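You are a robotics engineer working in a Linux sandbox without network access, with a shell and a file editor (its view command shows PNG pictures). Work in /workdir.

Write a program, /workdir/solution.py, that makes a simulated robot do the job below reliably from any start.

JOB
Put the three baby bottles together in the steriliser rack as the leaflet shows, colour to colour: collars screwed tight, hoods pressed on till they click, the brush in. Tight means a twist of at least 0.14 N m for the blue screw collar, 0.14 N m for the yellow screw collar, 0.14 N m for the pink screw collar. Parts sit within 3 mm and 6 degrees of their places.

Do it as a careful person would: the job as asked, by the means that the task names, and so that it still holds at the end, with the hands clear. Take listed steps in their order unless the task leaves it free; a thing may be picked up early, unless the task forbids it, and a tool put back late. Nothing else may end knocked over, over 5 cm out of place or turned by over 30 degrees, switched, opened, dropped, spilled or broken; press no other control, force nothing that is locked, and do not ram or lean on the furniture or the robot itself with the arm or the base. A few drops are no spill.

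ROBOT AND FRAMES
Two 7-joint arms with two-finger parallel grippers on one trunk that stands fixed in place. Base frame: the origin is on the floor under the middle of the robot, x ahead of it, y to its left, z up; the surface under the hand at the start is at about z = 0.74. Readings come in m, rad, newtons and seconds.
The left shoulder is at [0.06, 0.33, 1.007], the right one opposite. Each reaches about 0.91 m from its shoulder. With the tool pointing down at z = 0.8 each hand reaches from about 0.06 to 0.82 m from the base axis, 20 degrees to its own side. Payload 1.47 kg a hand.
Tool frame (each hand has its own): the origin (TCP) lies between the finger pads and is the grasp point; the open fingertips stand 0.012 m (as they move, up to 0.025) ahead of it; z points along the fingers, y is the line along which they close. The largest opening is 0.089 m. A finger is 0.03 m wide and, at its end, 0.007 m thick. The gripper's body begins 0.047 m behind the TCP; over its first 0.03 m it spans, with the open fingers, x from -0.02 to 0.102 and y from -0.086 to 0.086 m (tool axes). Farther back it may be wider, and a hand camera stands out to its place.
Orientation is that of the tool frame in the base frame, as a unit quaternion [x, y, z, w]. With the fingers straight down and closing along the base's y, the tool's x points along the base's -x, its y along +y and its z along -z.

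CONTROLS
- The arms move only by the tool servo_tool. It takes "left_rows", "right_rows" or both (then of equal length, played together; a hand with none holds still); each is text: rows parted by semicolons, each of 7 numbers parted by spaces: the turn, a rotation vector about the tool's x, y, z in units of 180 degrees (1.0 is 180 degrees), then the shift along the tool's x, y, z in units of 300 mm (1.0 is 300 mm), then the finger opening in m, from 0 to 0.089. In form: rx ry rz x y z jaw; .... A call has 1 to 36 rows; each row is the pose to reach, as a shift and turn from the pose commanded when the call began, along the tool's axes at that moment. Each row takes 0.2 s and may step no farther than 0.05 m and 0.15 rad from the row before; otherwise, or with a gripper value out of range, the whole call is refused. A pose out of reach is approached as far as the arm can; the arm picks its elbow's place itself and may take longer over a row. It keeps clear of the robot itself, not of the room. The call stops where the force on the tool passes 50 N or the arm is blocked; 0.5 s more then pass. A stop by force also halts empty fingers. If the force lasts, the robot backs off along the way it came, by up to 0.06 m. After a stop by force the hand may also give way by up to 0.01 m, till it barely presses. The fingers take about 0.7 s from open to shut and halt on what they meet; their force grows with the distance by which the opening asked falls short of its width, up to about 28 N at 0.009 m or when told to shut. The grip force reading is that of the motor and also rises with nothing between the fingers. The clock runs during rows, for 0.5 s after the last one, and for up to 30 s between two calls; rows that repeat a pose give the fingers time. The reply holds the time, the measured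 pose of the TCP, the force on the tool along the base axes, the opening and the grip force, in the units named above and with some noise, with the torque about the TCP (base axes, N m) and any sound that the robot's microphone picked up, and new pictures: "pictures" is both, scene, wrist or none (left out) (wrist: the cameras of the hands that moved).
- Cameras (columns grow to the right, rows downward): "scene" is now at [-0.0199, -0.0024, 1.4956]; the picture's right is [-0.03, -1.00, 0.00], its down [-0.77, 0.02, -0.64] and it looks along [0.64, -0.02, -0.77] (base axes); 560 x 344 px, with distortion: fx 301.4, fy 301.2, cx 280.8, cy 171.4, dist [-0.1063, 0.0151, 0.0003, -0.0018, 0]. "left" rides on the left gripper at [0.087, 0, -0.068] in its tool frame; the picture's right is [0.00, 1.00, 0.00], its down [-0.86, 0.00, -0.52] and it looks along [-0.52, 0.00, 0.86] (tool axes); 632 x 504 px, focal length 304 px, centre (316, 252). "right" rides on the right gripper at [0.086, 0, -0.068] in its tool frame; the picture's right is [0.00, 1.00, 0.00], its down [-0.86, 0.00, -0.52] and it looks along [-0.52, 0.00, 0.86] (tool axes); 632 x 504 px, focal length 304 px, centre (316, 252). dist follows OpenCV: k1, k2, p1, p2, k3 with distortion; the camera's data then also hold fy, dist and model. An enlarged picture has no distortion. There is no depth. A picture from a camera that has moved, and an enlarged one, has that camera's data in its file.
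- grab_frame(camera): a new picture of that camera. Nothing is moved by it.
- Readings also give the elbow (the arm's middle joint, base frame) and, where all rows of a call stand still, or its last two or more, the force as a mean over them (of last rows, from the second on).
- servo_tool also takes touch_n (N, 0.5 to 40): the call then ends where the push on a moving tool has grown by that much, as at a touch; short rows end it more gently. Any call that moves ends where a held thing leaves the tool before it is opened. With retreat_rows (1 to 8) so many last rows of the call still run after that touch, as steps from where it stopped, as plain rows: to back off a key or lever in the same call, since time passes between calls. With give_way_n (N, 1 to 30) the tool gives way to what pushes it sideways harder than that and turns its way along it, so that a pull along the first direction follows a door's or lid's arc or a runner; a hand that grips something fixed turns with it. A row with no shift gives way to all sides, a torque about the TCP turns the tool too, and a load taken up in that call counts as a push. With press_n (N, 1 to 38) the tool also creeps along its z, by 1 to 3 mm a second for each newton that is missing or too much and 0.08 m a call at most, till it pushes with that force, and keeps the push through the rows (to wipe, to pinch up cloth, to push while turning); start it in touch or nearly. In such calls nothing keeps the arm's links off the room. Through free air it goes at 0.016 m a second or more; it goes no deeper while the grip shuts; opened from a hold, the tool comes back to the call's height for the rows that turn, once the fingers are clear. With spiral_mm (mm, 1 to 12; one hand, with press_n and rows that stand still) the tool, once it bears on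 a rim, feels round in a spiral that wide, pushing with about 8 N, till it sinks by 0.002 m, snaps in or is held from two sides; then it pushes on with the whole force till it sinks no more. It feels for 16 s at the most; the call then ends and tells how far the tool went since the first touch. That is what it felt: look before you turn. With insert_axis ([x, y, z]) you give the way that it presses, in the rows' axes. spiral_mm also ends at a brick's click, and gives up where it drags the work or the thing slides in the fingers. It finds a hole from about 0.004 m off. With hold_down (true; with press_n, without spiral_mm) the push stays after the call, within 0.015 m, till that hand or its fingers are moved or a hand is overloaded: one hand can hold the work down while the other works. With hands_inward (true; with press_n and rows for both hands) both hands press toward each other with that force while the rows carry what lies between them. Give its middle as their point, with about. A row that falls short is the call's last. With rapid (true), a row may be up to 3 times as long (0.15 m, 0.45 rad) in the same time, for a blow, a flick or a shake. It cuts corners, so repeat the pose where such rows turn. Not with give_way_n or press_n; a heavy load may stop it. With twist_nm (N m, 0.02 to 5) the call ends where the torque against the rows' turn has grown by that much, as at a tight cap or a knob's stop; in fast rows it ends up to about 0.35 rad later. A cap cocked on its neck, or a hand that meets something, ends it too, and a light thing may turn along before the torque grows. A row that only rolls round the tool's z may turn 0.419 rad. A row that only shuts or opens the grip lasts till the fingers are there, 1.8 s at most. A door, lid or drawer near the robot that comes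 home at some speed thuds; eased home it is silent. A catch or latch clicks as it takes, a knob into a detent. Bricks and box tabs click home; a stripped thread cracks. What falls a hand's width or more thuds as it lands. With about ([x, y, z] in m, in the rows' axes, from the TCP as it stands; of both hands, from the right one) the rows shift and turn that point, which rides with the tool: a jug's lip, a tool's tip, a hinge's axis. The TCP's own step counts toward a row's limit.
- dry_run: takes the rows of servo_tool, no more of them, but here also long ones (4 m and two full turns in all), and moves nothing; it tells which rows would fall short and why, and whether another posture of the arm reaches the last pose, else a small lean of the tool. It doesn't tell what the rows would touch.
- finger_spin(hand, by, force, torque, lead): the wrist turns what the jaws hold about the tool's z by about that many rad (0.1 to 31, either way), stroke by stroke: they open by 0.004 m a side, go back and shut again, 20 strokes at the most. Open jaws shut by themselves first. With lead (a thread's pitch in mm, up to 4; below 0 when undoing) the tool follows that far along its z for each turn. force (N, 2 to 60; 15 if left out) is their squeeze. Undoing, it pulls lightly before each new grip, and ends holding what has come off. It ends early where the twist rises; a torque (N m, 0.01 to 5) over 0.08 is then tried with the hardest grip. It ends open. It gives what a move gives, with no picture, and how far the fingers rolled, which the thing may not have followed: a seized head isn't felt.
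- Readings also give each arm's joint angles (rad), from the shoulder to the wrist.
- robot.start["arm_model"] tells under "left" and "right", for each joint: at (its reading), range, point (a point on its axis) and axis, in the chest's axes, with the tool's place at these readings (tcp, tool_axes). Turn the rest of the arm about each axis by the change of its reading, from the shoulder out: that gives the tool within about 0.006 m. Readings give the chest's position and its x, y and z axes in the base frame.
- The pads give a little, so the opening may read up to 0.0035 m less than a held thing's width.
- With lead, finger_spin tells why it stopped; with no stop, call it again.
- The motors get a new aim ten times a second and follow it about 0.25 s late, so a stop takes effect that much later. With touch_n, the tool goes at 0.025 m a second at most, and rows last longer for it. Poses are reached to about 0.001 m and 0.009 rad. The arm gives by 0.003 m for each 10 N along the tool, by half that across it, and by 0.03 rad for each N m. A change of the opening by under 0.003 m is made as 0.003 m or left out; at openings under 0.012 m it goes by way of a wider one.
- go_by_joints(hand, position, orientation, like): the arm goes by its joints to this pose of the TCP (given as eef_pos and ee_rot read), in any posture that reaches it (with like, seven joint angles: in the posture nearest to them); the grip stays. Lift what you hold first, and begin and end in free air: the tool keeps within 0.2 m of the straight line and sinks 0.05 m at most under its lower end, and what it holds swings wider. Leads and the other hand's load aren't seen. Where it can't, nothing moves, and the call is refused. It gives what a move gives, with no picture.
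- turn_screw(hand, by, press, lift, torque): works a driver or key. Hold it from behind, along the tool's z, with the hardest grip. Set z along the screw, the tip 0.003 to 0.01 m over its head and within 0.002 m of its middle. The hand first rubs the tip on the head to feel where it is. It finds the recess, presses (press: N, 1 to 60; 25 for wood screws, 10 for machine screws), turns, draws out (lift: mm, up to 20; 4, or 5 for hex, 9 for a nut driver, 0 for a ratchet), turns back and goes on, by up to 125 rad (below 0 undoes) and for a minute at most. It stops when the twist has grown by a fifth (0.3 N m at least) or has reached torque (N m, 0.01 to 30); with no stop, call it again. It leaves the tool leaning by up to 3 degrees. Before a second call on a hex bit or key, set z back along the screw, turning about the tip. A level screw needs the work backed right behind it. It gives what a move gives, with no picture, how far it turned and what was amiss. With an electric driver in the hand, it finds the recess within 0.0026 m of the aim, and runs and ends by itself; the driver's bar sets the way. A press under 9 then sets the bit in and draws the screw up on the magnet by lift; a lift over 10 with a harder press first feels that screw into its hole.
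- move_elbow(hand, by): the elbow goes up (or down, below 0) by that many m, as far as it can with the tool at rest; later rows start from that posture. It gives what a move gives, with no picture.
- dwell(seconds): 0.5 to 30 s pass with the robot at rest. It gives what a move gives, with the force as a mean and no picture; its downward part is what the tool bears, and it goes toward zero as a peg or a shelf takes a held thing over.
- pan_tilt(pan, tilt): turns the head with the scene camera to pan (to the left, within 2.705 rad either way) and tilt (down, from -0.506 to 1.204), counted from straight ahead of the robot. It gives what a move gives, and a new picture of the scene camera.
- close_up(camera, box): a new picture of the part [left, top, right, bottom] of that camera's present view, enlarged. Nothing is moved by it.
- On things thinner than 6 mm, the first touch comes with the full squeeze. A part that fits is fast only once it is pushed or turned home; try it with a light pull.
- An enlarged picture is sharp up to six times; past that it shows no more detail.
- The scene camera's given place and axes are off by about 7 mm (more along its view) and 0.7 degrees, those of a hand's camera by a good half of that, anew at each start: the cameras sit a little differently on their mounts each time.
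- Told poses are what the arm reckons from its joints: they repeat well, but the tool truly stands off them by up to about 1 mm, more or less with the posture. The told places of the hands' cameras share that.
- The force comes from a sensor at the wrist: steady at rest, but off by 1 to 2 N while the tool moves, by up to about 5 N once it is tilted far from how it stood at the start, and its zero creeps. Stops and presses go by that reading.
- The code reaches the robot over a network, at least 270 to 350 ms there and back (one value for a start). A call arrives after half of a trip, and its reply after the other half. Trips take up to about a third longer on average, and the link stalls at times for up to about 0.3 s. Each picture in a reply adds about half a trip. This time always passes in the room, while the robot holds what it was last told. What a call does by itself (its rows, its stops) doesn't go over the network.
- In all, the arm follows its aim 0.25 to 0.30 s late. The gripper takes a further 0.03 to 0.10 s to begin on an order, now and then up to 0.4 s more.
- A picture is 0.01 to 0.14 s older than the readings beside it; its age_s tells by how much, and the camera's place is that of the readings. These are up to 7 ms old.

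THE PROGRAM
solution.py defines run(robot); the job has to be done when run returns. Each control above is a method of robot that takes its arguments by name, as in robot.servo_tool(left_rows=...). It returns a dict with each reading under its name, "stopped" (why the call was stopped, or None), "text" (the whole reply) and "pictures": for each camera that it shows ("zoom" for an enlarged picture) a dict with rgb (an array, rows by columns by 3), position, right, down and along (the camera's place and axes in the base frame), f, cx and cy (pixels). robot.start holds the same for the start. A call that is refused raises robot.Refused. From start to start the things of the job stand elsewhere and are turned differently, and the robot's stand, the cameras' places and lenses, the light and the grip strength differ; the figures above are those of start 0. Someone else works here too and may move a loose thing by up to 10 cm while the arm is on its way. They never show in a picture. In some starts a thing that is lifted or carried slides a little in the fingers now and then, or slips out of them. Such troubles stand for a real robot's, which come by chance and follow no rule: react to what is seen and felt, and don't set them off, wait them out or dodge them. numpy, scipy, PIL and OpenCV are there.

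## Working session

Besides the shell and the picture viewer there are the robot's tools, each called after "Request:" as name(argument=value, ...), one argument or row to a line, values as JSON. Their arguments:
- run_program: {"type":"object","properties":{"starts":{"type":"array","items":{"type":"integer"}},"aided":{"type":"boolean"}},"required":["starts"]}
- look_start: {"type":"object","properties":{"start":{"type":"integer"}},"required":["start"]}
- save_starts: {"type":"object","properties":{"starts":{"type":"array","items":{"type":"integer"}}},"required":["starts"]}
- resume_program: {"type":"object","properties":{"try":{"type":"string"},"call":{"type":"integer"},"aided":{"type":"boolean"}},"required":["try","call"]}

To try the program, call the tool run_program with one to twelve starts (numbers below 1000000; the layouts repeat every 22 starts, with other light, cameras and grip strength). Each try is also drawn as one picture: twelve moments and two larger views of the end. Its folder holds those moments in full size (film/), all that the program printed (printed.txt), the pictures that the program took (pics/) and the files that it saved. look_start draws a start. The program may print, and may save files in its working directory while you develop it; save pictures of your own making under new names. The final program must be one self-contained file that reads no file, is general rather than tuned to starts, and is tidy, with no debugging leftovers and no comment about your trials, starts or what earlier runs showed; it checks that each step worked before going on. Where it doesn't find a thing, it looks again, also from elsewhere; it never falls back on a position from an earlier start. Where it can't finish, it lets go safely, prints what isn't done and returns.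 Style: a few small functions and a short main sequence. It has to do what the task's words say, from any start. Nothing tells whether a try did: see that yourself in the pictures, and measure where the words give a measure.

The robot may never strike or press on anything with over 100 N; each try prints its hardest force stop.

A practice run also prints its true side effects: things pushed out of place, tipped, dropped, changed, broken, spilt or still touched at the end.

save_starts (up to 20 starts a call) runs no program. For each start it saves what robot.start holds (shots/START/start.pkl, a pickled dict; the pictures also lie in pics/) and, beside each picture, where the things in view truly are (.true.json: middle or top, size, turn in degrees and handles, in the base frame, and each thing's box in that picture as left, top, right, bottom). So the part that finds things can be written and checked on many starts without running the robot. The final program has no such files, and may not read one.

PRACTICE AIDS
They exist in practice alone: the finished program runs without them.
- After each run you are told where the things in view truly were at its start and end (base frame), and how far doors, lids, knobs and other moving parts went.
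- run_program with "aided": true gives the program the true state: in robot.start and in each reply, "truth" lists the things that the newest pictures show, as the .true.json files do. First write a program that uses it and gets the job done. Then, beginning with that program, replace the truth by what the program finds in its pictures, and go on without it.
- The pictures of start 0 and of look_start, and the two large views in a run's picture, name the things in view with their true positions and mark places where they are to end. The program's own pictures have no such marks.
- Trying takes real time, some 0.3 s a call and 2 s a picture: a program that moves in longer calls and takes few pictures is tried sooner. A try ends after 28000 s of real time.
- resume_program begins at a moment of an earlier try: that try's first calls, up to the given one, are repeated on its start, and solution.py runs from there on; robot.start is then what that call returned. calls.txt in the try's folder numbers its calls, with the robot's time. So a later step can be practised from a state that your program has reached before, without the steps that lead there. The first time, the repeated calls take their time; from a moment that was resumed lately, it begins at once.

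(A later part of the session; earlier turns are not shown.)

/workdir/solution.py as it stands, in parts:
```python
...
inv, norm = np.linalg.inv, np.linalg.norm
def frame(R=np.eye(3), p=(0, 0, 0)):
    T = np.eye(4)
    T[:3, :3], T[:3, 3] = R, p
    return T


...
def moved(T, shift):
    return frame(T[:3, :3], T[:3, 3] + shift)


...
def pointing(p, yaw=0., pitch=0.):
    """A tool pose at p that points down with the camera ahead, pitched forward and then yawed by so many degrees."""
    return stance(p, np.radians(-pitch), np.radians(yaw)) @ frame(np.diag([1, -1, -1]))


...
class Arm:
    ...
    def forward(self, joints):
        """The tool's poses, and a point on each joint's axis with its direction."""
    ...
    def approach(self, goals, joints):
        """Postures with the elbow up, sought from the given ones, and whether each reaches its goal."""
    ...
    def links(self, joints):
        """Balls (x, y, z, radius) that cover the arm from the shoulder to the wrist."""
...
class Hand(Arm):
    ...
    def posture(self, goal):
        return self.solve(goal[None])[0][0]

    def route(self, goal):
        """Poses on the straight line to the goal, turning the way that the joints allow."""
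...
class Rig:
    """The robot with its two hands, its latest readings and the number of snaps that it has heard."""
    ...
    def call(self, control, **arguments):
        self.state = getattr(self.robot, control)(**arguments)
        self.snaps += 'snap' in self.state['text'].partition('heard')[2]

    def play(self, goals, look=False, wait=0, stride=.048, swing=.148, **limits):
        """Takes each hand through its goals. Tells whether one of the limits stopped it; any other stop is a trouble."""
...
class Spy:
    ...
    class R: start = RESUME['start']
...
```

```bash
cd /workdir; grep -h -B2 "REFUSED" runs/042_start22/trace.txt runs/042_start35/trace.txt | grep -v "fit\|^--" | sed -E 's/ F=.* w=/ w=/' | cut -c1-460 | head -30; grep -c REFUSED runs/042*/trace.txt
```

```text
#93 t=290.8 real=278 servo {'left_rows': 2} p=[0.7858, 0.4847, 0.877] w=0.0389 g=27.7 q=[-0.12, 0.96, -0.08, 0.93, -0.17, 1.06, 0.48] 
#94 t=293.7 real=280 go_by {'hand': 'left'} p=[0.6347, 0.2259, 0.9304] w=0.0389 g=27.7 q=[-0.34, 0.26, 0.32, 2.37, -0.69, -0.45, 0.76] 
    REFUSED go_by_joints {'position': [0.483, -0.032, 0.983], 'like': [1.082, 0.624, 0.004, 2.242, 0.933, -1.419, -0.215], 'orientation': [0.7, -0.056, 0.709, 0.062]} it found no way there; nothing moved
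#95 t=295.8 real=281 servo {'left_rows': 2} p=[0.6347, 0.2264, 0.9999] w=0.0389 g=27.4 q=[-0.78, 0.21, 0.73, 2.1, -1.73, -0.28, 1.78] 
    REFUSED go_by_joints {'position': [0.483, -0.032, 1.0], 'like': [1.086, 0.573, 0.003, 2.251, 0.943, -1.395, -0.25], 'orientation': [0.7, -0.056, 0.709, 0.062]} it found no way there; nothing moved
#96 t=297.7 real=282 servo {'left_rows': 3} p=[0.6346, 0.2271, 1.0991] w=0.0389 g=28.5 q=[-0.23, 0.13, 0.22, 1.68, -2.53, -0.53, 2.77] 
    REFUSED go_by_joints {'position': [0.584, 0.141, 1.1], 'like': [-0.102, 0.398, -0.035, 1.883, -1.482, -1.236, 1.485], 'orientation': [0.738, -0.193, 0.418, 0.493]} it found no way there; nothing moved
#131 t=398.4 real=354 servo {'left_rows': 2} p=[0.7718, 0.4885, 0.9007] w=0.0389 g=27.8 q=[-0.27, 0.77, 0.07, 1.22, -0.0, 0.87, 0.32] 
#132 t=400.9 real=356 go_by {'hand': 'left'} p=[0.6267, 0.2304, 0.9426] w=0.0389 g=27.3 q=[-0.07, 0.18, 0.15, 2.47, -0.31, -0.48, 0.56] 
    REFUSED go_by_joints {'position': [0.481, -0.026, 0.983], 'like': [1.046, 0.61, 0.003, 2.31, 0.827, -1.456, -0.162], 'orientation': [0.69, -0.078, 0.715, 0.082]} it found no way there; nothing moved
#133 t=402.5 real=357 servo {'left_rows': 2} p=[0.6269, 0.2313, 0.9998] w=0.0389 g=27.5 q=[-0.26, 0.04, 0.25, 2.39, -0.77, -0.32, 0.99] 
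    REFUSED go_by_joints {'position': [0.481, -0.026, 1.0], 'like': [1.05, 0.558, 0.003, 2.321, 0.835, -1.429, -0.194], 'orientation': [0.69, -0.078, 0.715, 0.082]} it found no way there; nothing moved
#134 t=405.2 real=359 servo {'left_rows': 3} p=[0.6265, 0.231, 1.0999] w=0.0389 g=27.4 q=[-0.08, 0.05, 0.12, 1.76, -2.67, -0.42, 2.98] 
    REFUSED go_by_joints {'position': [0.578, 0.145, 1.1], 'like': [-0.102, 0.351, -0.043, 1.801, -1.674, -1.168, 1.744], 'orientation': [0.788, -0.18, 0.361, 0.464]} it found no way there; nothing moved
    raise Trouble(f'the {hand.name} arm finds no way')
      way left cost=1.4 w=0.040 slant=92 tilt=17 p=[0.803  0.4926 0.7844] q=[-0.15  1.09 -0.05  0.97 -0.14  0.81  0.48]
    REFUSED go_by_joints {'position': [0.705, 0.36, 0.992], 'like': [0.012, 0.211, -0.02, 2.027, -2.341, 0.433, 2.734], 'orientation': [0.784, 0.227, 0.578, -0.03]} it found no way there; nothing moved
    REFUSED go_by_joints {'position': [0.675, 0.355, 1.05], 'like': [0.026, 0.033, -0.006, 2.13, -2.167, 0.472, 2.565], 'orientation': [0.765, 0.239, 0.596, -0.049]} it found no way there; nothing moved
    REFUSED go_by_joints {'position': [0.642, 0.349, 1.1], 'like': [0.068, -0.128, 0.014, 2.228, -2.009, 0.587, 2.435], 'orientation': [0.735, 0.26, 0.621, -0.075]} it found no way there; nothing moved
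      way left cost=1.1 w=0.040 slant=92 tilt=18 p=[0.3646 0.3988 0.7834] q=[-0.05 -0.01 -0.04  2.66 -0.42  0.71  2.36]
    REFUSED go_by_joints {'position': [0.496, 0.315, 0.992], 'like': [0.069, -0.488, 0.037, 2.719, -1.872, 0.414, 3.093], 'orientation': [0.677, 0.521, 0.496, 0.153]} it found no way there; nothing moved
    REFUSED go_by_joints {'position': [0.496, 0.315, 1.05], 'like': [0.211, -0.559, 0.083, 2.706, -1.705, 0.733, 3.038], 'orientation': [0.604, 0.534, 0.577, 0.126]} it found no way there; nothing moved
    REFUSED go_by_joints {'position': [0.496, 0.315, 1.1], 'like': [0.304, -0.55, 0.117, 2.638, -1.627, 0.981, 3.028], 'orientation': [0.541, 0.547, 0.63, 0.105]} it found no way there; nothing moved
      way left cost=1.1 w=0.040 slant=92 tilt=22 p=[0.3678 0.3471 0.7829] q=[-0.19  0.11  0.07  2.49  0.12  0.92 -2.34]
    REFUSED go_by_joints {'position': [0.497, 0.289, 0.991], 'like': [0.226, -0.428, 0.072, 2.663, -1.485, 0.638, 0.81], 'orientation': [0.824, -0.284, 0.33, -0.364]} it found no way there; nothing moved
    REFUSED go_by_joints {'position': [0.497, 0.289, 1.05], 'like': [0.343, -0.439, 0.118, 2.576, -1.396, 0.953, 0.854], 'orientation': [0.809, -0.201, 0.342, -0.433]} it found no way there; nothing moved
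    REFUSED go_by_joints {'position': [0.497, 0.289, 1.1], 'like': [0.412, -0.402, 0.145, 2.463, -1.356, 1.191, 0.901], 'orientation': [0.796, -0.125, 0.352, -0.477]} it found no way there; nothing moved
      way left cost=1.1 w=0.040 slant=92 tilt=25 p=[0.3975 0.3956 0.7825] q=[ 0.04  0.06 -0.05  2.59 -0.66  0.71  1.64]
    REFUSED go_by_joints {'position': [0.398, 0.396, 0.882], 'like': [0.04, -0.206, 0.0, 2.536, -0.493, 1.002, 1.434], 'orientation': [0.837, 0.505, 0.061, -0.204]} it found no way there; nothing moved
    REFUSED go_by_joints {'position': [0.512, 0.313, 1.05], 'like': [0.168, -0.52, 0.051, 2.676, -1.87, 0.627, 2.619], 'orientation': [0.728, 0.338, 0.596, 0.007]} it found no way there; nothing moved
runs/042_start22/trace.txt:21
runs/042_start35/trace.txt:15
runs/042_start37/trace.txt:1
runs/042_start41/trace.txt:24
```

```bash
cd /workdir; sed -n '/^#96 /,/^#104 /p' runs/042_start22/trace.txt | grep -v "fit\|^--\|File\|\^\^\|^    [a-z]" | sed -E 's/ F=.* w=/ w=/; s/it found no.*//; s/real=[0-9]+//' | cut -c1-260; echo; grep -h -B1 "REFUSED" runs/042_start37/trace.txt runs/042_start41/trace.txt | grep -v "fit\|^--" | sed -E 's/ F=.* w=/ w=/; s/it found no.*//; s/, .orientation.*//' | cut -c1-260 | head -24
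```

```text
#96 t=297.7  servo {'left_rows': 3} p=[0.6346, 0.2271, 1.0991] w=0.0389 g=28.5 q=[-0.23, 0.13, 0.22, 1.68, -2.53, -0.53, 2.77] 
    REFUSED go_by_joints {'position': [0.584, 0.141, 1.1], 'like': [-0.102, 0.398, -0.035, 1.883, -1.482, -1.236, 1.485], 'orientation': [0.738, -0.193, 0.418, 0.493]} 
    TROUBLE the left arm finds no way
      way left cost=1.5 w=0.040 slant=91 tilt=20 p=[0.8018 0.492  0.7814] q=[-0.23  1.03 -0.01  1.13  0.13  0.65  0.19]
#97 t=300.4  go_by {'hand': 'left'} p=[0.7088, 0.357, 0.9906] w=0.0389 g=28.0 q=[-0.06, 0.23, 0.02, 1.96, -2.46, 0.29, 2.81] 
#98 t=304.4  go_by {'hand': 'left'} p=[0.7839, 0.4875, 0.8813] w=0.0389 g=27.2 q=[-0.23, 0.8, -0.0, 1.24, 0.11, 0.77, 0.22] 
#99 t=305.8  servo {'left_rows': 2} p=[0.8023, 0.4919, 0.8321] w=0.0389 g=28.0 q=[-0.23, 0.95, -0.0, 1.12, 0.11, 0.74, 0.21] 
#100 t=308.8  servo {'left_rows': 2, 'touch_n': 6} p=[0.802, 0.4926, 0.7781] w=0.0389 g=28.0 q=[-0.23, 1.03, 0.0, 1.12, 0.11, 0.65, 0.2] 
#101 t=310.0  servo {'left_rows': 1} p=[0.8015, 0.4924, 0.7757] w=0.0504 g=0.0 q=[-0.23, 1.04, 0.0, 1.13, 0.11, 0.65, 0.2] 
#102 t=312.3  servo {'pictures': 'wrist', 'left_rows': 7} p=[0.7747, 0.492, 0.8918] w=0.0504 g=0.0 q=[-0.24, 0.76, -0.0, 1.28, 0.11, 0.77, 0.2] 
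#103 t=315.1  go_by {'hand': 'left'} p=[0.2994, 0.4647, 1.0604] w=0.0504 g=0.1 q=[-0.48, -0.71, -0.02, 2.38, -0.02, 1.47, -0.5] 
#104 t=319.2  servo {'pictures': 'wrist', 'left_rows': 14, 'right_rows': 14} p=[0.5104, 0.2798, 1.0595] w=0.0884 g=0.1 q=[0.32, 0.1, 0.17, 1.66, -0.02, 1.39, -1.09] 

#102 t=333.5 real=298 servo {'left_rows': 2} p=[0.7312, 0.1875, 0.8861] w=0.0389 g=27.4 q=[-0.09, 0.61, 0.29, 1.58, 0.26, 0.64, -2.6] 
    REFUSED go_by_joints {'position': [0.555, 0.305, 0.991], 'like': [-0.389, 0.548, -0.0, 1.575, 0.957, 1.883, 0.82]
#88 t=266.9 real=241 go_by {'hand': 'left'} p=[0.575, 0.2251, 1.0274] w=0.0385 g=26.3 q=[0.13, -0.22, 0.09, 2.4, 1.3, 0.26, -0.79] 
    REFUSED go_by_joints {'position': [0.481, -0.033, 1.027], 'like': [1.149, 0.28, 0.002, 2.207, 1.292, -0.959, -0.666]
    REFUSED go_by_joints {'position': [0.481, -0.033, 1.0], 'like': [1.142, 0.338, 0.002, 2.24, 1.226, -0.983, -0.559]
#89 t=268.8 real=242 servo {'left_rows': 2} p=[0.5749, 0.2259, 1.1001] w=0.0385 g=26.8 q=[0.08, -0.33, 0.09, 2.34, 0.92, 0.38, -0.41] 
    REFUSED go_by_joints {'position': [0.481, -0.033, 1.1], 'like': [1.159, 0.165, 0.001, 2.066, 1.486, -0.919, -0.981]
#391 t=1096.9 real=1175 servo {'left_rows': 2} p=[0.3711, 0.2936, 0.874] w=0.046 g=25.0 q=[0.99, 0.44, -0.07, 2.47, 2.07, -1.12, -0.25] 
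    REFUSED go_by_joints {'position': [0.381, 0.293, 0.874], 'like': [0.042, -0.585, -0.024, 2.977, 0.713, 0.463, -0.148]
#392 t=1098.8 real=1178 servo {'left_rows': 3} p=[0.3713, 0.2929, 1.0004] w=0.046 g=25.1 q=[0.94, 0.09, -0.06, 2.39, 2.15, -1.34, -0.64] 
    REFUSED go_by_joints {'position': [0.381, 0.293, 1.0], 'like': [-0.071, -1.009, -0.134, 2.962, 0.799, 0.75, -0.407]
#393 t=1100.6 real=1181 servo {'left_rows': 3} p=[0.3711, 0.2935, 1.1002] w=0.046 g=24.5 q=[0.91, -0.07, -0.06, 2.21, 2.16, -1.52, -0.94] 
    REFUSED go_by_joints {'position': [0.381, 0.293, 1.1], 'like': [-0.049, -1.161, -0.24, 2.888, 0.914, 0.818, -0.622]
      way left cost=0.7 w=0.049 slant=120 tilt=30 p=[0.3907 0.2941 0.7769] q=[0.08 0.31 0.   2.25 0.05 1.12 0.05]
    REFUSED go_by_joints {'position': [0.381, 0.293, 1.026], 'like': [-0.624, -1.297, 0.342, 3.029, 1.364, 1.076, -0.77]
    REFUSED go_by_joints {'position': [0.381, 0.293, 1.05], 'like': [-0.057, -1.223, -0.113, 3.027, 0.918, 0.655, -0.549]
    REFUSED go_by_joints {'position': [0.381, 0.293, 1.1], 'like': [-0.049, -1.161, -0.24, 2.888, 0.914, 0.818, -0.622]
      way left cost=0.6 w=0.049 slant=120 tilt=30 p=[0.3844 0.2831 0.7769] q=[ 0.35  0.21 -0.01  2.4  -0.4   0.99 -0.4 ]
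    REFUSED go_by_joints {'position': [0.378, 0.288, 1.026], 'like': [-0.429, -1.207, 0.167, 3.029, 1.248, 0.955, -1.349]
    REFUSED go_by_joints {'position': [0.378, 0.288, 1.05], 'like': [-0.034, -1.196, -0.183, 3.005, 0.893, 0.712, -1.171]
    REFUSED go_by_joints {'position': [0.378, 0.288, 1.1], 'like': [0.01, -1.135, -0.301, 2.857, 0.845, 0.857, -1.224]
      way left cost=0.7 w=0.049 slant=120 tilt=30 p=[0.3844 0.3631 0.7769] q=[ 0.14  0.16 -0.01  2.48 -0.53  0.92 -0.5 ]
    REFUSED go_by_joints {'position': [0.378, 0.328, 1.038], 'like': [-0.384, -1.209, 0.002, 3.029, 1.116, 0.848, -1.429]
    REFUSED go_by_joints {'position': [0.378, 0.328, 1.05], 'like': [-0.153, -1.228, -0.197, 3.025, 0.885, 0.702, -1.299]
```

```bash
cd /workdir; python3 - <<'E'
import re,pickle,ast
out=[]
for run in ('042_start22','042_start35','042_start37','042_start41'):
    q=None; fresh=False
    for l in open(f'runs/{run}/trace.txt'):
        if l.startswith('#') and 'left' in l.split('p=')[0]:
            q=ast.literal_eval(re.search(r'q=(\[[^]]*\])',l).group(1)); fresh=True
        if 'REFUSED' in l and fresh:
            d=ast.literal_eval(re.search(r'(\{.*\})',l).group(1)); fresh=False
            if not any(max(abs(a-b) for a,b in zip(d['like'],o[2]['like']))<.3 for o in out): out.append((run[-2:],q,d))
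print(len(out)); pickle.dump(out,open('/tmp/refused.pkl','wb'))
E
cat > dev/e_swing5.py <<'E'

import pickle
np.set_printoptions(precision=2, suppress=True, linewidth=200)
def run(robot):
    rig = Rig(robot); L, R = rig.hands
    R.rest[1, 3] = -.356; L.rest[1, 3] = .4
    rig.play({h: h.route(h.rest) for h in rig.hands})
    N = pointing([.5, .25, 1.05])
    def go(goal, like):
        k = dict(like=list(map(float, like))) if like is not None else {}
        try:
            rig.call('go_by_joints', hand='left', position=goal[:3, 3].tolist(), orientation=Rotation.from_matrix(goal[:3, :3]).as_quat().tolist(), **k)
            return 'ok' if like is not None and norm(L.links(L.joints[None]) - L.links(np.array([like])), axis=2).max() < .03 and abs(L.joints[6] - like[6]) < .5 else f'ok{L.joints}'
        except robot.Refused: return 'NO'
    home = lambda: go(N, L.posture(N))
    for run, q, d in pickle.load(open('/tmp/refused.pkl', 'rb')):
        G = frame(Rotation.from_quat(d['orientation']).as_matrix(), d['position']); S = L.forward(np.array([q]))[0][0]
        h = home(); a = go(G, d['like']); txt = f"{run} {G[:3,3]} z{G[:3,2]} like{np.array(d['like'])} goal:{a}"
        if a == 'NO': txt += ' free:' + go(G, None); home(); G2 = moved(G, X * .06); txt += ' +x:' + go(G2, L.approach(G2[None], np.array([d['like']]))[0][0])
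        else:
            home(); txt += f' from{np.array(q)}:' + go(S, q)
            P = L.forward(np.linspace(L.joints, d['like'], 19))[0][:, :3, 3]
            txt += f' sink {min(P[0,2],P[-1,2])-P[:,2].min():.2f} dev {norm(P-np.linspace(P[0],P[-1],19),axis=1).max():.2f} path:' + go(G, d['like'])
        print(txt, '' if h == 'ok' else h)
E
cat src/[a-f]_*.py dev/e_swing5.py > solution.py
```

```text
14
```

Request:
run_program(
  starts=[19],
)

```text
start 19: the program ran to its end; ended at 231 s after 72 calls; force stops 0; side effects: none; picture: runs/043_start19/film.png
truly, at the start (base frame, m): blue baby bottle middle [0.814, -0.209, 0.796], turned 87.0 degrees; vent tube middle [0.655, 0.382, 0.766], turned 161.0 degrees; rubber teat middle [0.713, 0.234, 0.773], turned 15.0 degrees; yellow baby bottle middle [0.685, 0.07, 0.808], turned -161.0 degrees; vent tube middle [0.753, 0.501, 0.754], turned 162.0 degrees; rubber teat middle [0.482, 0.467, 0.768], turned -64.0 degrees; pink baby bottle middle [0.729, -0.107, 0.808], turned -74.0 degrees; vent tube middle [0.47, 0.377, 0.762], turned -86.0 degrees; rubber teat middle [0.545, 0.336, 0.773], turned 127.0 degrees; teat brush middle [0.681, -0.032, 0.808], turned -128.0 degrees; blue screw collar middle [0.535, -0.14, 0.766], turned 62.0 degrees; blue bottle hood middle [0.378, 0.303, 0.761], turned 20.0 degrees; yellow screw collar middle [0.598, -0.306, 0.766], turned 177.0 degrees; yellow bottle hood middle [0.614, -0.194, 0.773], turned 178.0 degrees; pink screw collar middle [0.444, -0.014, 0.762], turned 136.0 degrees; pink bottle hood middle [0.729, 0.351, 0.773], turned 176.0 degrees
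truly, at the end (base frame, m): blue baby bottle middle [0.814, -0.209, 0.796], turned 87.0 degrees; vent tube middle [0.655, 0.382, 0.766], turned 161.0 degrees; rubber teat middle [0.713, 0.234, 0.773], turned 15.0 degrees; yellow baby bottle middle [0.685, 0.07, 0.808], turned -161.0 degrees; vent tube middle [0.753, 0.501, 0.754], turned 162.0 degrees; rubber teat middle [0.482, 0.467, 0.768], turned -64.0 degrees; pink baby bottle middle [0.729, -0.107, 0.808], turned -74.0 degrees; vent tube middle [0.47, 0.377, 0.762], turned -86.0 degrees; rubber teat middle [0.545, 0.336, 0.773], turned 127.0 degrees; teat brush middle [0.681, -0.032, 0.808], turned -128.0 degrees; blue screw collar middle [0.535, -0.14, 0.766], turned 62.0 degrees; blue bottle hood middle [0.378, 0.303, 0.761], turned 20.0 degrees; yellow screw collar middle [0.598, -0.306, 0.766], turned 177.0 degrees; yellow bottle hood middle [0.614, -0.194, 0.773], turned 178.0 degrees; pink screw collar middle [0.444, -0.014, 0.762], turned 136.0 degrees; pink bottle hood middle [0.729, 0.351, 0.773], turned 176.0 degrees
22 [ 0.48 -0.03  0.98] z[ 0.99 -0.17  0.01] like[ 1.08  0.62  0.    2.24  0.93 -1.42 -0.21] goal:NO free:ok[-0.18  0.33  1.22  2.46 -2.33  1.42  2.54] +x:ok[-1.06 -1.66  1.61  2.4   0.05 -0.49  1.63] 
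22 [0.58 0.14 1.1 ] z[ 0.43 -0.89 -0.16] like[-0.1   0.4  -0.04  1.88 -1.48 -1.24  1.49] goal:ok from[-0.23  0.13  0.22  1.68 -2.53 -0.53  2.77]:ok sink 0.04 dev 0.05 path:ok 
35 [0.48 0.01 0.99] z[ 0.96 -0.11 -0.27] like[ 1.1   0.31  0.    2.38  1.15 -1.08 -0.42] goal:ok from[ 0.39 -0.08  0.06  2.33  1.02  0.26 -0.69]:ok sink 0.03 dev 0.04 path:ok 
35 [0.48 0.01 1.1 ] z[ 0.96 -0.11 -0.27] like[ 1.13  0.09  0.    2.23  1.39 -0.98 -0.84] goal:ok from[ 0.29 -0.22  0.09  2.2   0.62  0.5  -0.29]:ok sink 0.00 dev 0.07 path:ok 
35 [0.51 0.15 1.  ] z[ 0.53 -0.79 -0.29] like[-0.15  0.23 -0.    2.47 -1.3  -1.12  0.44] goal:ok from[ 0.24 -0.09  0.05  2.33 -1.07  0.3   0.33]:ok sink 0.03 dev 0.05 path:ok 
35 [0.51 0.15 1.1 ] z[ 0.53 -0.79 -0.29] like[-0.17  0.01 -0.    2.3  -1.52 -1.06  0.88] goal:ok from[ 0.41 -0.22 -0.06  2.2  -0.68  0.52 -0.07]:ok sink 0.00 dev 0.07 path:ok 
35 [ 0.49 -0.12  0.99] z[ 0.86  0.42 -0.28] like[ 1.18  0.56 -0.    1.61 -1.3   1.46 -0.98] goal:ok from[0.17 0.67 0.04 1.1  0.04 1.43 2.13]:ok sink 0.03 dev 0.05 path:ok 
35 [ 0.48 -0.09  0.99] z[ 0.96 -0.07 -0.29] like[ 1.03  0.16 -0.    2.16 -1.79  0.93 -0.83] goal:ok from[ 0.21  1.05 -0.04  0.72  0.09  1.48  2.09]:ok sink 0.00 dev 0.08 path:ok 
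35 [ 0.48 -0.09  1.1 ] z[ 0.96 -0.07 -0.29] like[ 1.02 -0.   -0.    2.08 -1.6   0.89 -1.14] goal:ok from[ 0.2   0.32 -0.01  1.23  0.06  1.7   2.1 ]:ok sink 0.02 dev 0.10 path:ok 
37 [0.56 0.3  0.99] z[-0.21 -0.93 -0.31] like[-0.39  0.55 -0.    1.57  0.96  1.88  0.82] goal:ok from[-0.09  0.61  0.29  1.58  0.26  0.64 -2.6 ]:ok sink 0.02 dev 0.06 path:ok 
41 [0.38 0.29 0.87] z[ 0.35 -0.31 -0.88] like[ 0.04 -0.58 -0.02  2.98  0.71  0.46 -0.15] goal:ok from[ 0.99  0.44 -0.07  2.47  2.07 -1.12 -0.25]:ok sink 0.02 dev 0.09 path:ok 
41 [0.38 0.29 1.  ] z[ 0.57 -0.49 -0.66] like[-0.07 -1.01 -0.13  2.96  0.8   0.75 -0.41] goal:ok from[ 0.94  0.09 -0.06  2.39  2.15 -1.34 -0.64]:ok sink 0.00 dev 0.13 path:ok 
41 [0.38 0.3  0.85] z[-0.25 -0.44 -0.86] like[-0.18 -0.03 -0.    2.45  0.45  1.12  0.59] goal:ok from[ 0.61 -0.86  0.04  2.97  1.96 -0.44 -0.65]:ok sink 0.00 dev 0.13 path:ok 
41 [0.38 0.3  1.1 ] z[ 0.73 -0.66 -0.18] like[-0.13 -1.13 -0.35  2.96  1.22  0.92 -0.48] goal:ok from[ 0.92 -0.9  -0.2   2.54  2.22 -0.86 -1.12]:ok sink 0.00 dev 0.09 path:ok
```

```bash
cd /workdir; ls; wc -l src/*.py; cat src/build; cat src/a_base.py
```

```text
dev
fits
leaf.png
m0.png
m1.png
pics
runs
shots
solution.py
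src
start0
t2
tr
v.png
v2.png
  223 src/a_base.py
  223 src/b_see.py
  241 src/c_find.py
  195 src/d_arms.py
   71 src/dbg.py
  213 src/e_plan.py
  354 src/f_steps.py
   89 src/spy.py
 1609 total
#!/bin/bash
# build            -> clean solution.py ;  build dev [python lines] -> with the dev harness
cd /workdir; python3 - "$@" <<'P'
import glob,sys
s='\n\n\n'.join(open(f).read().strip('\n') for f in sorted(glob.glob('src/[a-z]_*.py')))+'\n'
if len(sys.argv)>1: s+='\n'+'\n'.join(sys.argv[2:])+'\n'+open('src/spy.py').read()
compile(s,'solution.py','exec'); open('solution.py','w').write(s); print(s.count('\n'),'lines')
P
"""Puts three baby bottles together in the steriliser rack, in the order of the leaflet.

The hand cameras find every part by fitting its outline. Each part is taken with a grasp that clears its
neighbours and lets it be set down upright, is measured again in the fingers, and is twisted gently into place.
Lengths are in metres and angles in radians unless noted; a pose is a 4 x 4 matrix in the base frame.
"""
import contextlib
import copy
import itertools
from collections import namedtuple

import cv2
import numpy as np
from scipy.optimize import least_squares
from scipy.spatial import KDTree
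from scipy.spatial.transform import Rotation

# ---------------------------------------------------------------- geometry

X, Y, UP = np.eye(3)
inv, norm = np.linalg.inv, np.linalg.norm


def frame(R=np.eye(3), p=(0, 0, 0)):
    T = np.eye(4)
    T[:3, :3], T[:3, 3] = R, p
    return T


def turn(rotvec):
    return Rotation.from_rotvec(rotvec).as_matrix()


def rotvec(T):
    return Rotation.from_matrix(T[..., :3, :3]).as_rotvec()


def carry(T, points):
    return np.asarray(points) @ T[:3, :3].T + T[:3, 3]


def moved(T, shift):
    return frame(T[:3, :3], T[:3, 3] + shift)


def spun(T, angle):
    """The pose turned about its own z."""
    return T @ frame(turn(UP * angle))


def stance(p, tilt=0., heading=0.):
    """A pose at p whose z leans from the vertical by tilt, toward heading."""
    return frame(turn(UP * heading) @ turn(Y * tilt), p)


def pointing(p, yaw=0., pitch=0.):
    """A tool pose at p that points down with the camera ahead, pitched forward and then yawed by so many degrees."""
    return stance(p, np.radians(-pitch), np.radians(yaw)) @ frame(np.diag([1, -1, -1]))


def backed(T, distance):
    return moved(T, -T[:3, 2] * distance)


def lean(T):
    return np.arccos(np.clip(T[..., 2, 2], -1, 1))


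def balls(points, radius):
    return np.c_[points, np.full(len(points), radius)]


def corners(boxes):
    return np.array([corner for box in boxes for corner in itertools.product(*box.T)])


def wireframe(boxes, step=.006):
    """Points along the edges of boxes, each given as its low and its high corner."""
    lines = [np.linspace(a, b, int(norm(b - a) / step) + 2)
             for box in boxes for a, b in itertools.combinations(corners([box]), 2) if (a != b).sum() == 1]
    return np.vstack(lines)


# ---------------------------------------------------------------- the things

class Shape:
    """A solid of revolution about z, from its outline as (height, radius) in mm.

    A third entry marks the stretch that starts there as clear or white, and so not to be seen by its colour.
    A translucent solid has tints: the places in the outline from which on its colour is deeper.
    """

    def __init__(self, *outline, tints=()):
        self.layers = [self] + [Shape((outline[i][0], 0), *outline[i:]) for i in tints]
        profile, looks = [], []
        for a, b in zip(outline, outline[1:]):
            n = int(np.hypot(b[0] - a[0], b[1] - a[1]) / 7) + 1
            profile += list(np.linspace(a[:2], b[:2], n, endpoint=False))
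            looks += [(a[2:] == (), a[2:] == ('white',))] * n
        profile = np.array(profile + [outline[-1][:2]]) / 1000
        angles = np.arange(40) * np.pi / 20
        self.coloured, self.white = np.transpose(looks)
        self.height, self.radius = profile.max(0)
        self.mesh = self.revolve(profile, angles)
        self.faces = self.revolve((profile[1:] + profile[:-1]) / 2, angles + np.pi / 40)
        self.normals = self.revolve(np.diff(profile, axis=0)[:, ::-1] * [-1, 1], angles + np.pi / 40)
        self.points = self.mesh[:, ::2].reshape(-1, 3)
        self.prisms = np.array([[[*[-max(r, s)] * 4, low], [*[max(r, s)] * 4, high]]
                                for (low, r), (high, s) in zip(profile, profile[1:]) if high > low])

    @staticmethod
    def revolve(profile, angles):
        z, r = profile[:, :1], profile[:, 1:]
        return np.stack([r * np.cos(angles), r * np.sin(angles), z + 0 * angles], -1)


SHAPES = {
    'brush': Shape((0, 0), (0, 14), (16, 14), (25, 8, 'white'), (76, 8, 'white'), (76, 11, 'white'), (112, 11, 'white'), (112, 0)),
    'bottle': Shape((0, 0, 'clear'), (0, 26, 'clear'), (5, 27.6), (30.7, 27.6, 'clear'), (66.7, 27.6),
                    (86.2, 27.6, 'clear'), (96, 20, 'clear'), (112, 20, 'clear'), (112, 17)),
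    'vent': Shape((0, 0), (0, 2.5), (3, 4), (46, 4), (55, 17), (58.5, 17), (58.5, 20.3), (62.3, 20.3), (62.3, 8.8),
                  (73.5, 8.8), (75, 7.3), (75, 0)),
    'teat': Shape((0, 0), (0, 19), (1.5, 20), (4, 19), (4, 14.8), (14.4, 14.8), (19.4, 14.2), (24.9, 10.7), (29.5, 5.7),
                  (39.5, 5.7), (42, 3), (42, 0)),
    'collar': Shape((0, 21.6), (0, 26.3), (22, 26.7), (23, 25.7), (23, 21.5), (29, 21.5), (29, 16.3), (21, 16.3),
                    (21, 21.6), (0, 21.6)),
    'hood': Shape((0, 0), (0, 24.7), (25, 25.1), (39.7, 18.4), (43, 9), (43, 0), tints=(2, 3)),
    'ring': Shape((0, 28.3), (0, 32), (28, 32), (28, 28.3), (0, 28.3)),
    'socket': Shape((0, 18), (18, 18), (18, 15)),
    'peg': Shape((0, 9), (45, 9), (45, 0)),
}
# The ways each kind comes to rest: its tilt in degrees, and where its colour shows most (off the axis, height).
RESTS = {'brush': [(0, 0, .01), (88, 0, .01)],
         'bottle': [(0, .012, .018), (180, .012, .076), (90, 0, .025), (90, 0, .045), (90, 0, .07)],
         'vent': [(0, 0, .058), (74, 0, .055), (140, 0, .058)],
         'teat': [(0, 0, .013), (25, 0, .013), (111, 0, .013)],
         'collar': [(0, 0, .014), (180, 0, .014), (25, 0, .014), (90, 0, .014), (155, 0, .014)],
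         'hood': [(0, 0, .019), (180, 0, .019), (25, 0, .019), (90, 0, .019)]}
# Lowest and highest hue in degrees, and least saturation.
HUES = {'pink': (-38, 2, .25), 'orange': (25, 39.5, .36), 'yellow': (39.5, 60, .38), 'green': (115, 168, .1),
        'teal': (160, 192, .36), 'blue': (198, 230, .32)}
TABLE, BOARD_TOP, RACK_TOP = .74, .752, .76
BOARD, PLATE = np.array([.16, .4]), np.array([.0625, .135])  # half sizes
PEGS, WALL = [[-.105, y, 0] for y in (.201, .273, .345)], .6  # from the board's middle
SOCKET = np.array([.06, -.0475, 0])  # from the rack's middle ring, like the slots
SLOTS = {'pink': -.095, 'yellow': 0., 'blue': .095}
PLACES = [*SLOTS, 'socket']
OWN_COLOURS = {'brush': 'teal', 'vent': 'teal', 'teat': 'orange'}
# The leaflet's steps, and the height of each part's foot over the rack's plate once a step is done.
JOBS = [('brush', 'socket')] + list(itertools.product(['bottle', 'vent', 'teat', 'collar', 'screwing', 'hood', 'pressing'],
                                                      ['yellow', 'pink', 'blue']))
SEATS = {'brush': 0, 'bottle': 0, 'vent': .0535, 'teat': .116, 'collar': .1055, 'hood': .1235}
SOFT = ('teat', 'hood')
FASTENINGS = {'collar': 'screwing', 'hood': 'pressing'}
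THREAD, PITCH = .006, .003


class Part(namedtuple('Part', 'kind colour pose')):
    """A thing with the pose of its foot."""

    @property
    def shape(self):
        return SHAPES[self.kind]

    @property
    def middle(self):
        return carry(self.pose, UP * self.shape.height / 2)

    @property
    def points(self):
        return carry(self.pose, self.shape.points)

    @property
    def top(self):
        return self.points[:, 2].max()

    @property
    def name(self):
        return self.kind if self.kind in OWN_COLOURS else f'{self.colour} {self.kind}'

    @property
    def flat(self):
        return np.sin(lean(self.pose)) < .01

    def at(self, pose):
        return self._replace(pose=pose)

    def end_on(self, eye):
        """Whether the part is one whose colours do not show from the eye, because that lies near its axis."""
        x, y, z = carry(inv(self.pose), eye)
        return not self.shape.coloured.all() and np.hypot(x, y) < .34 * (z - self.shape.height / 2)

# ---------------------------------------------------------------- the gripper

CAMERA = frame(np.array([[0, 1, 0], [-.8555, 0, -.5178], [-.5178, 0, .8555]]).T, [.0865, 0, -.068])
LENS = frame(turn([-.0025, -.0008, .0012]), [.00012, .00005, -.00085])
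FINGER_EDGES = np.array([[10, 0, 10.53, -10, 0, 10.53], [-14.22, -.12, 5, -14.22, -.12, -18], [16, 6.72, 7, 16, 6.72, 0],
                         [9, 12.89, -3, 9, 12.89, -18], [14, 6, 11.41, 14, 2.5, 11.41]]) / 1000
WIDE = .089


def fingertip(width):
    """How far the fingertips stand ahead of the TCP at this opening."""
    return np.sqrt(.055 ** 2 - (width / 2 - .009) ** 2) - .03


def gripper_boxes(width, slack=0., inset=.008):
    """The gripper as boxes in the tool frame, the camera last.

    slack adds what the fingers sweep as they close, and inset is the room left for the links that lean inward.
    """
    tip, inner, outer = fingertip(width), width / 2, width / 2 + slack
    knuckle = .049 + .037 * (2 * outer / WIDE) ** .8
    finger = np.array([[-.016, inner, tip - .042, .016, outer + .007, tip],
                       [-.009, inner, tip - .042, .009, outer + .013, tip - .008],
                       [-.017, max(0, inner - inset), -.05, .017, outer + .019, tip - .038],
                       [-.009, inner, -.085, .009, knuckle, tip - .05]])
    body = [[-.024, -.052, -.08, .024, .052, -.047], [-.037, -.052, -.19, .037, .052, -.08],
            [-.056, -.018, -.12, 0, .018, -.08], [.03, -.008, -.125, .075, .008, -.088],
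            [.069, -.015, -.103, .109, .015, -.061]]
    return np.vstack([finger, finger[:, [0, 4, 2, 3, 1, 5]] * [1, -1, 1, 1, -1, 1], body]).reshape(-1, 2, 3)
```

```bash
cd /workdir; cat src/d_arms.py
```

```text
# ---------------------------------------------------------------- the arms

class Trouble(Exception):
    """A step did not go as planned."""


WRIST = .25  # how far the wrist lies behind the TCP


def strain(joints):
    """How awkward postures are: twisted, stretched, folded, or with the wrist straight or bent backward."""
    elbow, wrist = joints[..., 3], joints[..., 5]
    excess = 2 * np.maximum([1 - elbow, elbow - 2.5, .4 - np.abs(wrist)], 0).sum(0)
    possible = (np.abs(joints[..., 4::2]) < 2.4).all(-1) & (elbow > .62)
    return np.where(possible, joints ** 2 @ [0, 0, .3, 0, .08, 0, .08] + excess + .2 * (wrist < 0), np.inf)


class Arm:
    """The kinematics of one arm, for many postures at once."""

    def __init__(self, start, name):
        model, chest = start['arm_model'][name], frame(np.transpose(start['chest axes']), start['chest position'])
        self.zero, self.limits = np.array(model['at']), np.transpose(model['range'])
        self.pivots, axes = carry(chest, model['point']), model['axis'] @ chest[:3, :3].T
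        self.axes = axes / norm(axes, axis=1, keepdims=True)
        self.tool = chest @ frame(Rotation.from_matrix(np.transpose(model['tool_axes'])).as_matrix(), model['tcp'])
        self.shoulder, self.side = self.pivots[0], np.sign(self.pivots[0, 1])

    def forward(self, joints):
        """The tool's poses, and a point on each joint's axis with its direction."""
        T, pivots, axes = np.tile(np.eye(4), (len(joints), 1, 1)), [], []
        for pivot, axis, angle in zip(self.pivots, self.axes, (joints - self.zero).T):
            pivots.append(T[:, :3, :3] @ pivot + T[:, :3, 3])
            axes.append(T[:, :3, :3] @ axis)
            T[:, :3, :3] = T[:, :3, :3] @ turn(axis * angle[:, None])
            T[:, :3, 3] = pivots[-1] - T[:, :3, :3] @ pivot
        return T @ self.tool, np.stack(pivots, 1), np.stack(axes, 1)

    def approach(self, goals, joints):
        """Postures with the elbow up, sought from the given ones, and whether each reaches its goal."""
        free = np.ones((len(goals), 7), bool)
        for left in range(18, 0, -1):
            tools, pivots, axes = self.forward(joints)
            error = np.c_[4 * (goals - tools)[:, :3, 3], rotvec(goals[:, :3, :3] @ tools[:, :3, :3].transpose(0, 2, 1))]
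            slopes = np.dstack([4 * np.cross(axes, tools[:, None, :3, 3] - pivots), axes]) * free[..., None]
            pull = -joints * np.eye(7)[2] * .3 * (left > 8)
            weights = np.linalg.solve(slopes.transpose(0, 2, 1) @ slopes + .003 * np.eye(6),
                                      (error - (slopes * pull[..., None]).sum(1))[..., None])
            step = pull + (slopes @ weights)[..., 0]
            joints = joints + step / np.maximum(1, 2 * np.abs(step).max(1, keepdims=True))
            joints[:, 6] = (joints[:, 6] + np.pi) % (2 * np.pi) - np.pi
            within = np.clip(joints[:, :6], self.limits[0, :6] + .13, self.limits[1, :6] - .13)
            free[:, :6] &= (within == joints[:, :6]) | (left > 8)
            joints[:, :6] = within
        return joints, norm(error, axis=1) < .008

    def solve(self, goals):
        """The easiest posture for each goal and its strain, which is infinite where the goal is out of reach."""
        way = goals[:, :3, 3] - WRIST * goals[:, :3, 2] - self.shoulder
        turned = np.outer(np.arctan2(way[:, 1], way[:, 0]) * self.axes[0, 2], np.eye(7)[0])
        joints, reached = zip(*(self.approach(goals, turned + [0, .3, 0, 2, 0, wrist, 0]) for wrist in (1.2, -1.2)))
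        strains = np.where(reached, strain(np.array(joints)), np.inf)
        return np.array(joints)[strains.argmin(0), np.arange(len(goals))], strains.min(0)

    def links(self, joints):
        """Balls (x, y, z, radius) that cover the arm from the shoulder to the wrist."""
        tools, pivots, axes = self.forward(joints)
        shoulder, elbow, wrist, flange = (pivots[:, i, None] for i in (1, 3, 5, 6))
        forearm = axes[:, 4, None] * (axes[:, 4, None] * (elbow - wrist)).sum(-1, keepdims=True)
        centres = np.hstack([shoulder + (elbow - shoulder) * [[.33], [.67], [1]], wrist + forearm * [[.8], [.6], [.4], [.2]],
                             wrist + axes[:, 5, None] * [[-.035], [.035]],
                             flange - tools[:, None, :3, 2] * [[.04], [.085]]])
        return np.dstack([centres, 0 * centres[..., 0] + [.08, .08, .11, .1, .08, .075, .06, .055, .055, .05, .055]])

    def body(self, tool, joints, width):
        """Balls that cover the arm and its gripper."""
        return np.vstack([self.links(joints[None])[0], balls(carry(tool, wireframe(gripper_boxes(width), .01)), .002)])


def steps(start, goals, stride, swing):
    """Poses from start through the goals, no farther apart than stride and swing."""
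    path = []
    for a, b in zip([start, *goals], goals):
        spin, shift = rotvec(inv(a) @ b), (b - a)[:3, 3]
        count = int(max(norm(shift) / stride, norm(spin) / swing)) + 1
        path += [moved(a @ frame(turn(spin * share)), shift * share) for share in np.arange(1, count + 1) / count]
    return path


def close(a, b, distance, angle):
    return norm((a - b)[:3, 3]) < distance and norm(rotvec(inv(a) @ b)) < angle


class Hand(Arm):
    """An arm with its gripper and camera.

    aim and jaw are the commanded pose and opening. held is the carried part in the tool frame, span its width where
    it is gripped, and origin the part as it lay before.
    """

    def __init__(self, rig, name):
        super().__init__(rig.state, name)
        self.rig, self.name, self.jaw, self.span, self.held, self.origin = rig, name, WIDE, 0, None, None
        self.aim, self.rest = self.pose, pointing([.3, .38 * self.side, 1.06])
        picture = rig.state['pictures'][name]
        self.mount, self.gains = find_mount(picture, self.width), white_balance(picture['rgb'])

    def read(self, key):
        return np.array(self.rig.state[f'{self.name}_{key}'])

    pose = property(lambda self: frame(Rotation.from_quat(self.read('ee_rot')).as_matrix(), self.read('eef_pos')))
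    joints = property(lambda self: self.read('joint angles'))
    width = property(lambda self: float(self.read('grip_width')))
    other = property(lambda self: self.rig.hands[self is self.rig.hands[0]])

    def boxes(self):
        """The gripper and what it carries, as boxes in the tool frame."""
        load = [[self.held.points.min(0), self.held.points.max(0)]] if self.held else []
        return np.array([*gripper_boxes(max(self.width, self.jaw)), *load])

    def posture(self, goal):
        return self.solve(goal[None])[0][0]

    def route(self, goal):
        """Poses on the straight line to the goal, turning the way that the joints allow."""
        ends = self.joints, self.posture(goal)
        path = self.forward(np.linspace(*ends, 21))[0]
        turned = 20 * norm(rotvec(inv(path[:-1]) @ path[1:]), axis=1).max()
        count = int(max(turned / .135, norm((goal - self.aim)[:3, 3]) / .042)) + 2
        path = self.forward(np.linspace(*ends, count))[0]
        path[:, :3, 3] = np.linspace(self.aim[:3, 3], goal[:3, 3], count)
        path[0], path[-1] = self.aim, goal
        return path

    def move(self, *goals, **options):
        return self.rig.play({self: goals}, **options)

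    def grip(self, jaw):
        self.jaw = jaw
        self.move(self.aim)

    def swing(self, goal, posture):
        """Goes by the joints to the goal in this posture; tells whether the arm found a way."""
        try:
            self.rig.call('go_by_joints', hand=self.name, position=goal[:3, 3].tolist(), like=posture.tolist(),
                          orientation=Rotation.from_matrix(goal[:3, :3]).as_quat().tolist())
        except self.rig.robot.Refused:
            return False
        if stopped := self.arrive(goal):
            raise Trouble(stopped)
        return True

    def arrive(self, goal):
        """Takes note of how a move to the goal has ended, and returns why it was stopped, if it was."""
        stopped = self.rig.state['stopped']
        self.aim = goal if not stopped and close(self.pose, goal, .0012, .015) else self.pose
        if stopped and 'left the tool' in stopped:
            self.held = None
            raise Trouble(stopped)
        return stopped

    def view(self):
        """The picture that came with the last move."""
        return View(self.rig.state['pictures'][self.name], self.read('eef_pos'), self.width, self.mount, self.gains)


class Rig:
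    """The robot with its two hands, its latest readings and the number of snaps that it has heard."""

    def __init__(self, robot):
        self.robot, self.state, self.snaps = robot, robot.start, 0
        self.hands = Hand(self, 'left'), Hand(self, 'right')

    def call(self, control, **arguments):
        self.state = getattr(self.robot, control)(**arguments)
        self.snaps += 'snap' in self.state['text'].partition('heard')[2]

    def play(self, goals, look=False, wait=0, stride=.048, swing=.148, **limits):
        """Takes each hand through its goals. Tells whether one of the limits stopped it; any other stop is a trouble."""
        paths = {hand: steps(hand.aim, poses, stride, swing) for hand, poses in goals.items()}
        count = max(map(len, paths.values())) + wait + look
        paths = {hand: np.array(path + path[-1:] * (count - len(path))) for hand, path in paths.items()}
        while count:
            turned = np.max([norm(rotvec(inv(hand.aim) @ path), axis=1) for hand, path in paths.items()], 0)
            n = min(36, count, *np.flatnonzero(turned > 3))
            rows = {f'{hand.name}_rows': ';'.join(' '.join(f'{v:.6f}' for v in [*rotvec(T) / np.pi, *T[:3, 3] / .3, hand.jaw])
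                                                  for T in inv(hand.aim) @ path[:n]) for hand, path in paths.items()}
            self.call('servo_tool', pictures='wrist' if look and n == count else 'none', **rows, **limits)
            stopped = [hand.arrive(path[n - 1]) for hand, path in paths.items()][0]
            if stopped and not limits:
                raise Trouble(stopped)
            if stopped or any(not close(hand.aim, path[n - 1], .03, .3) for hand, path in paths.items()):
                return bool(stopped)
            paths, count = {hand: path[n:] for hand, path in paths.items()}, count - n
        return False
```

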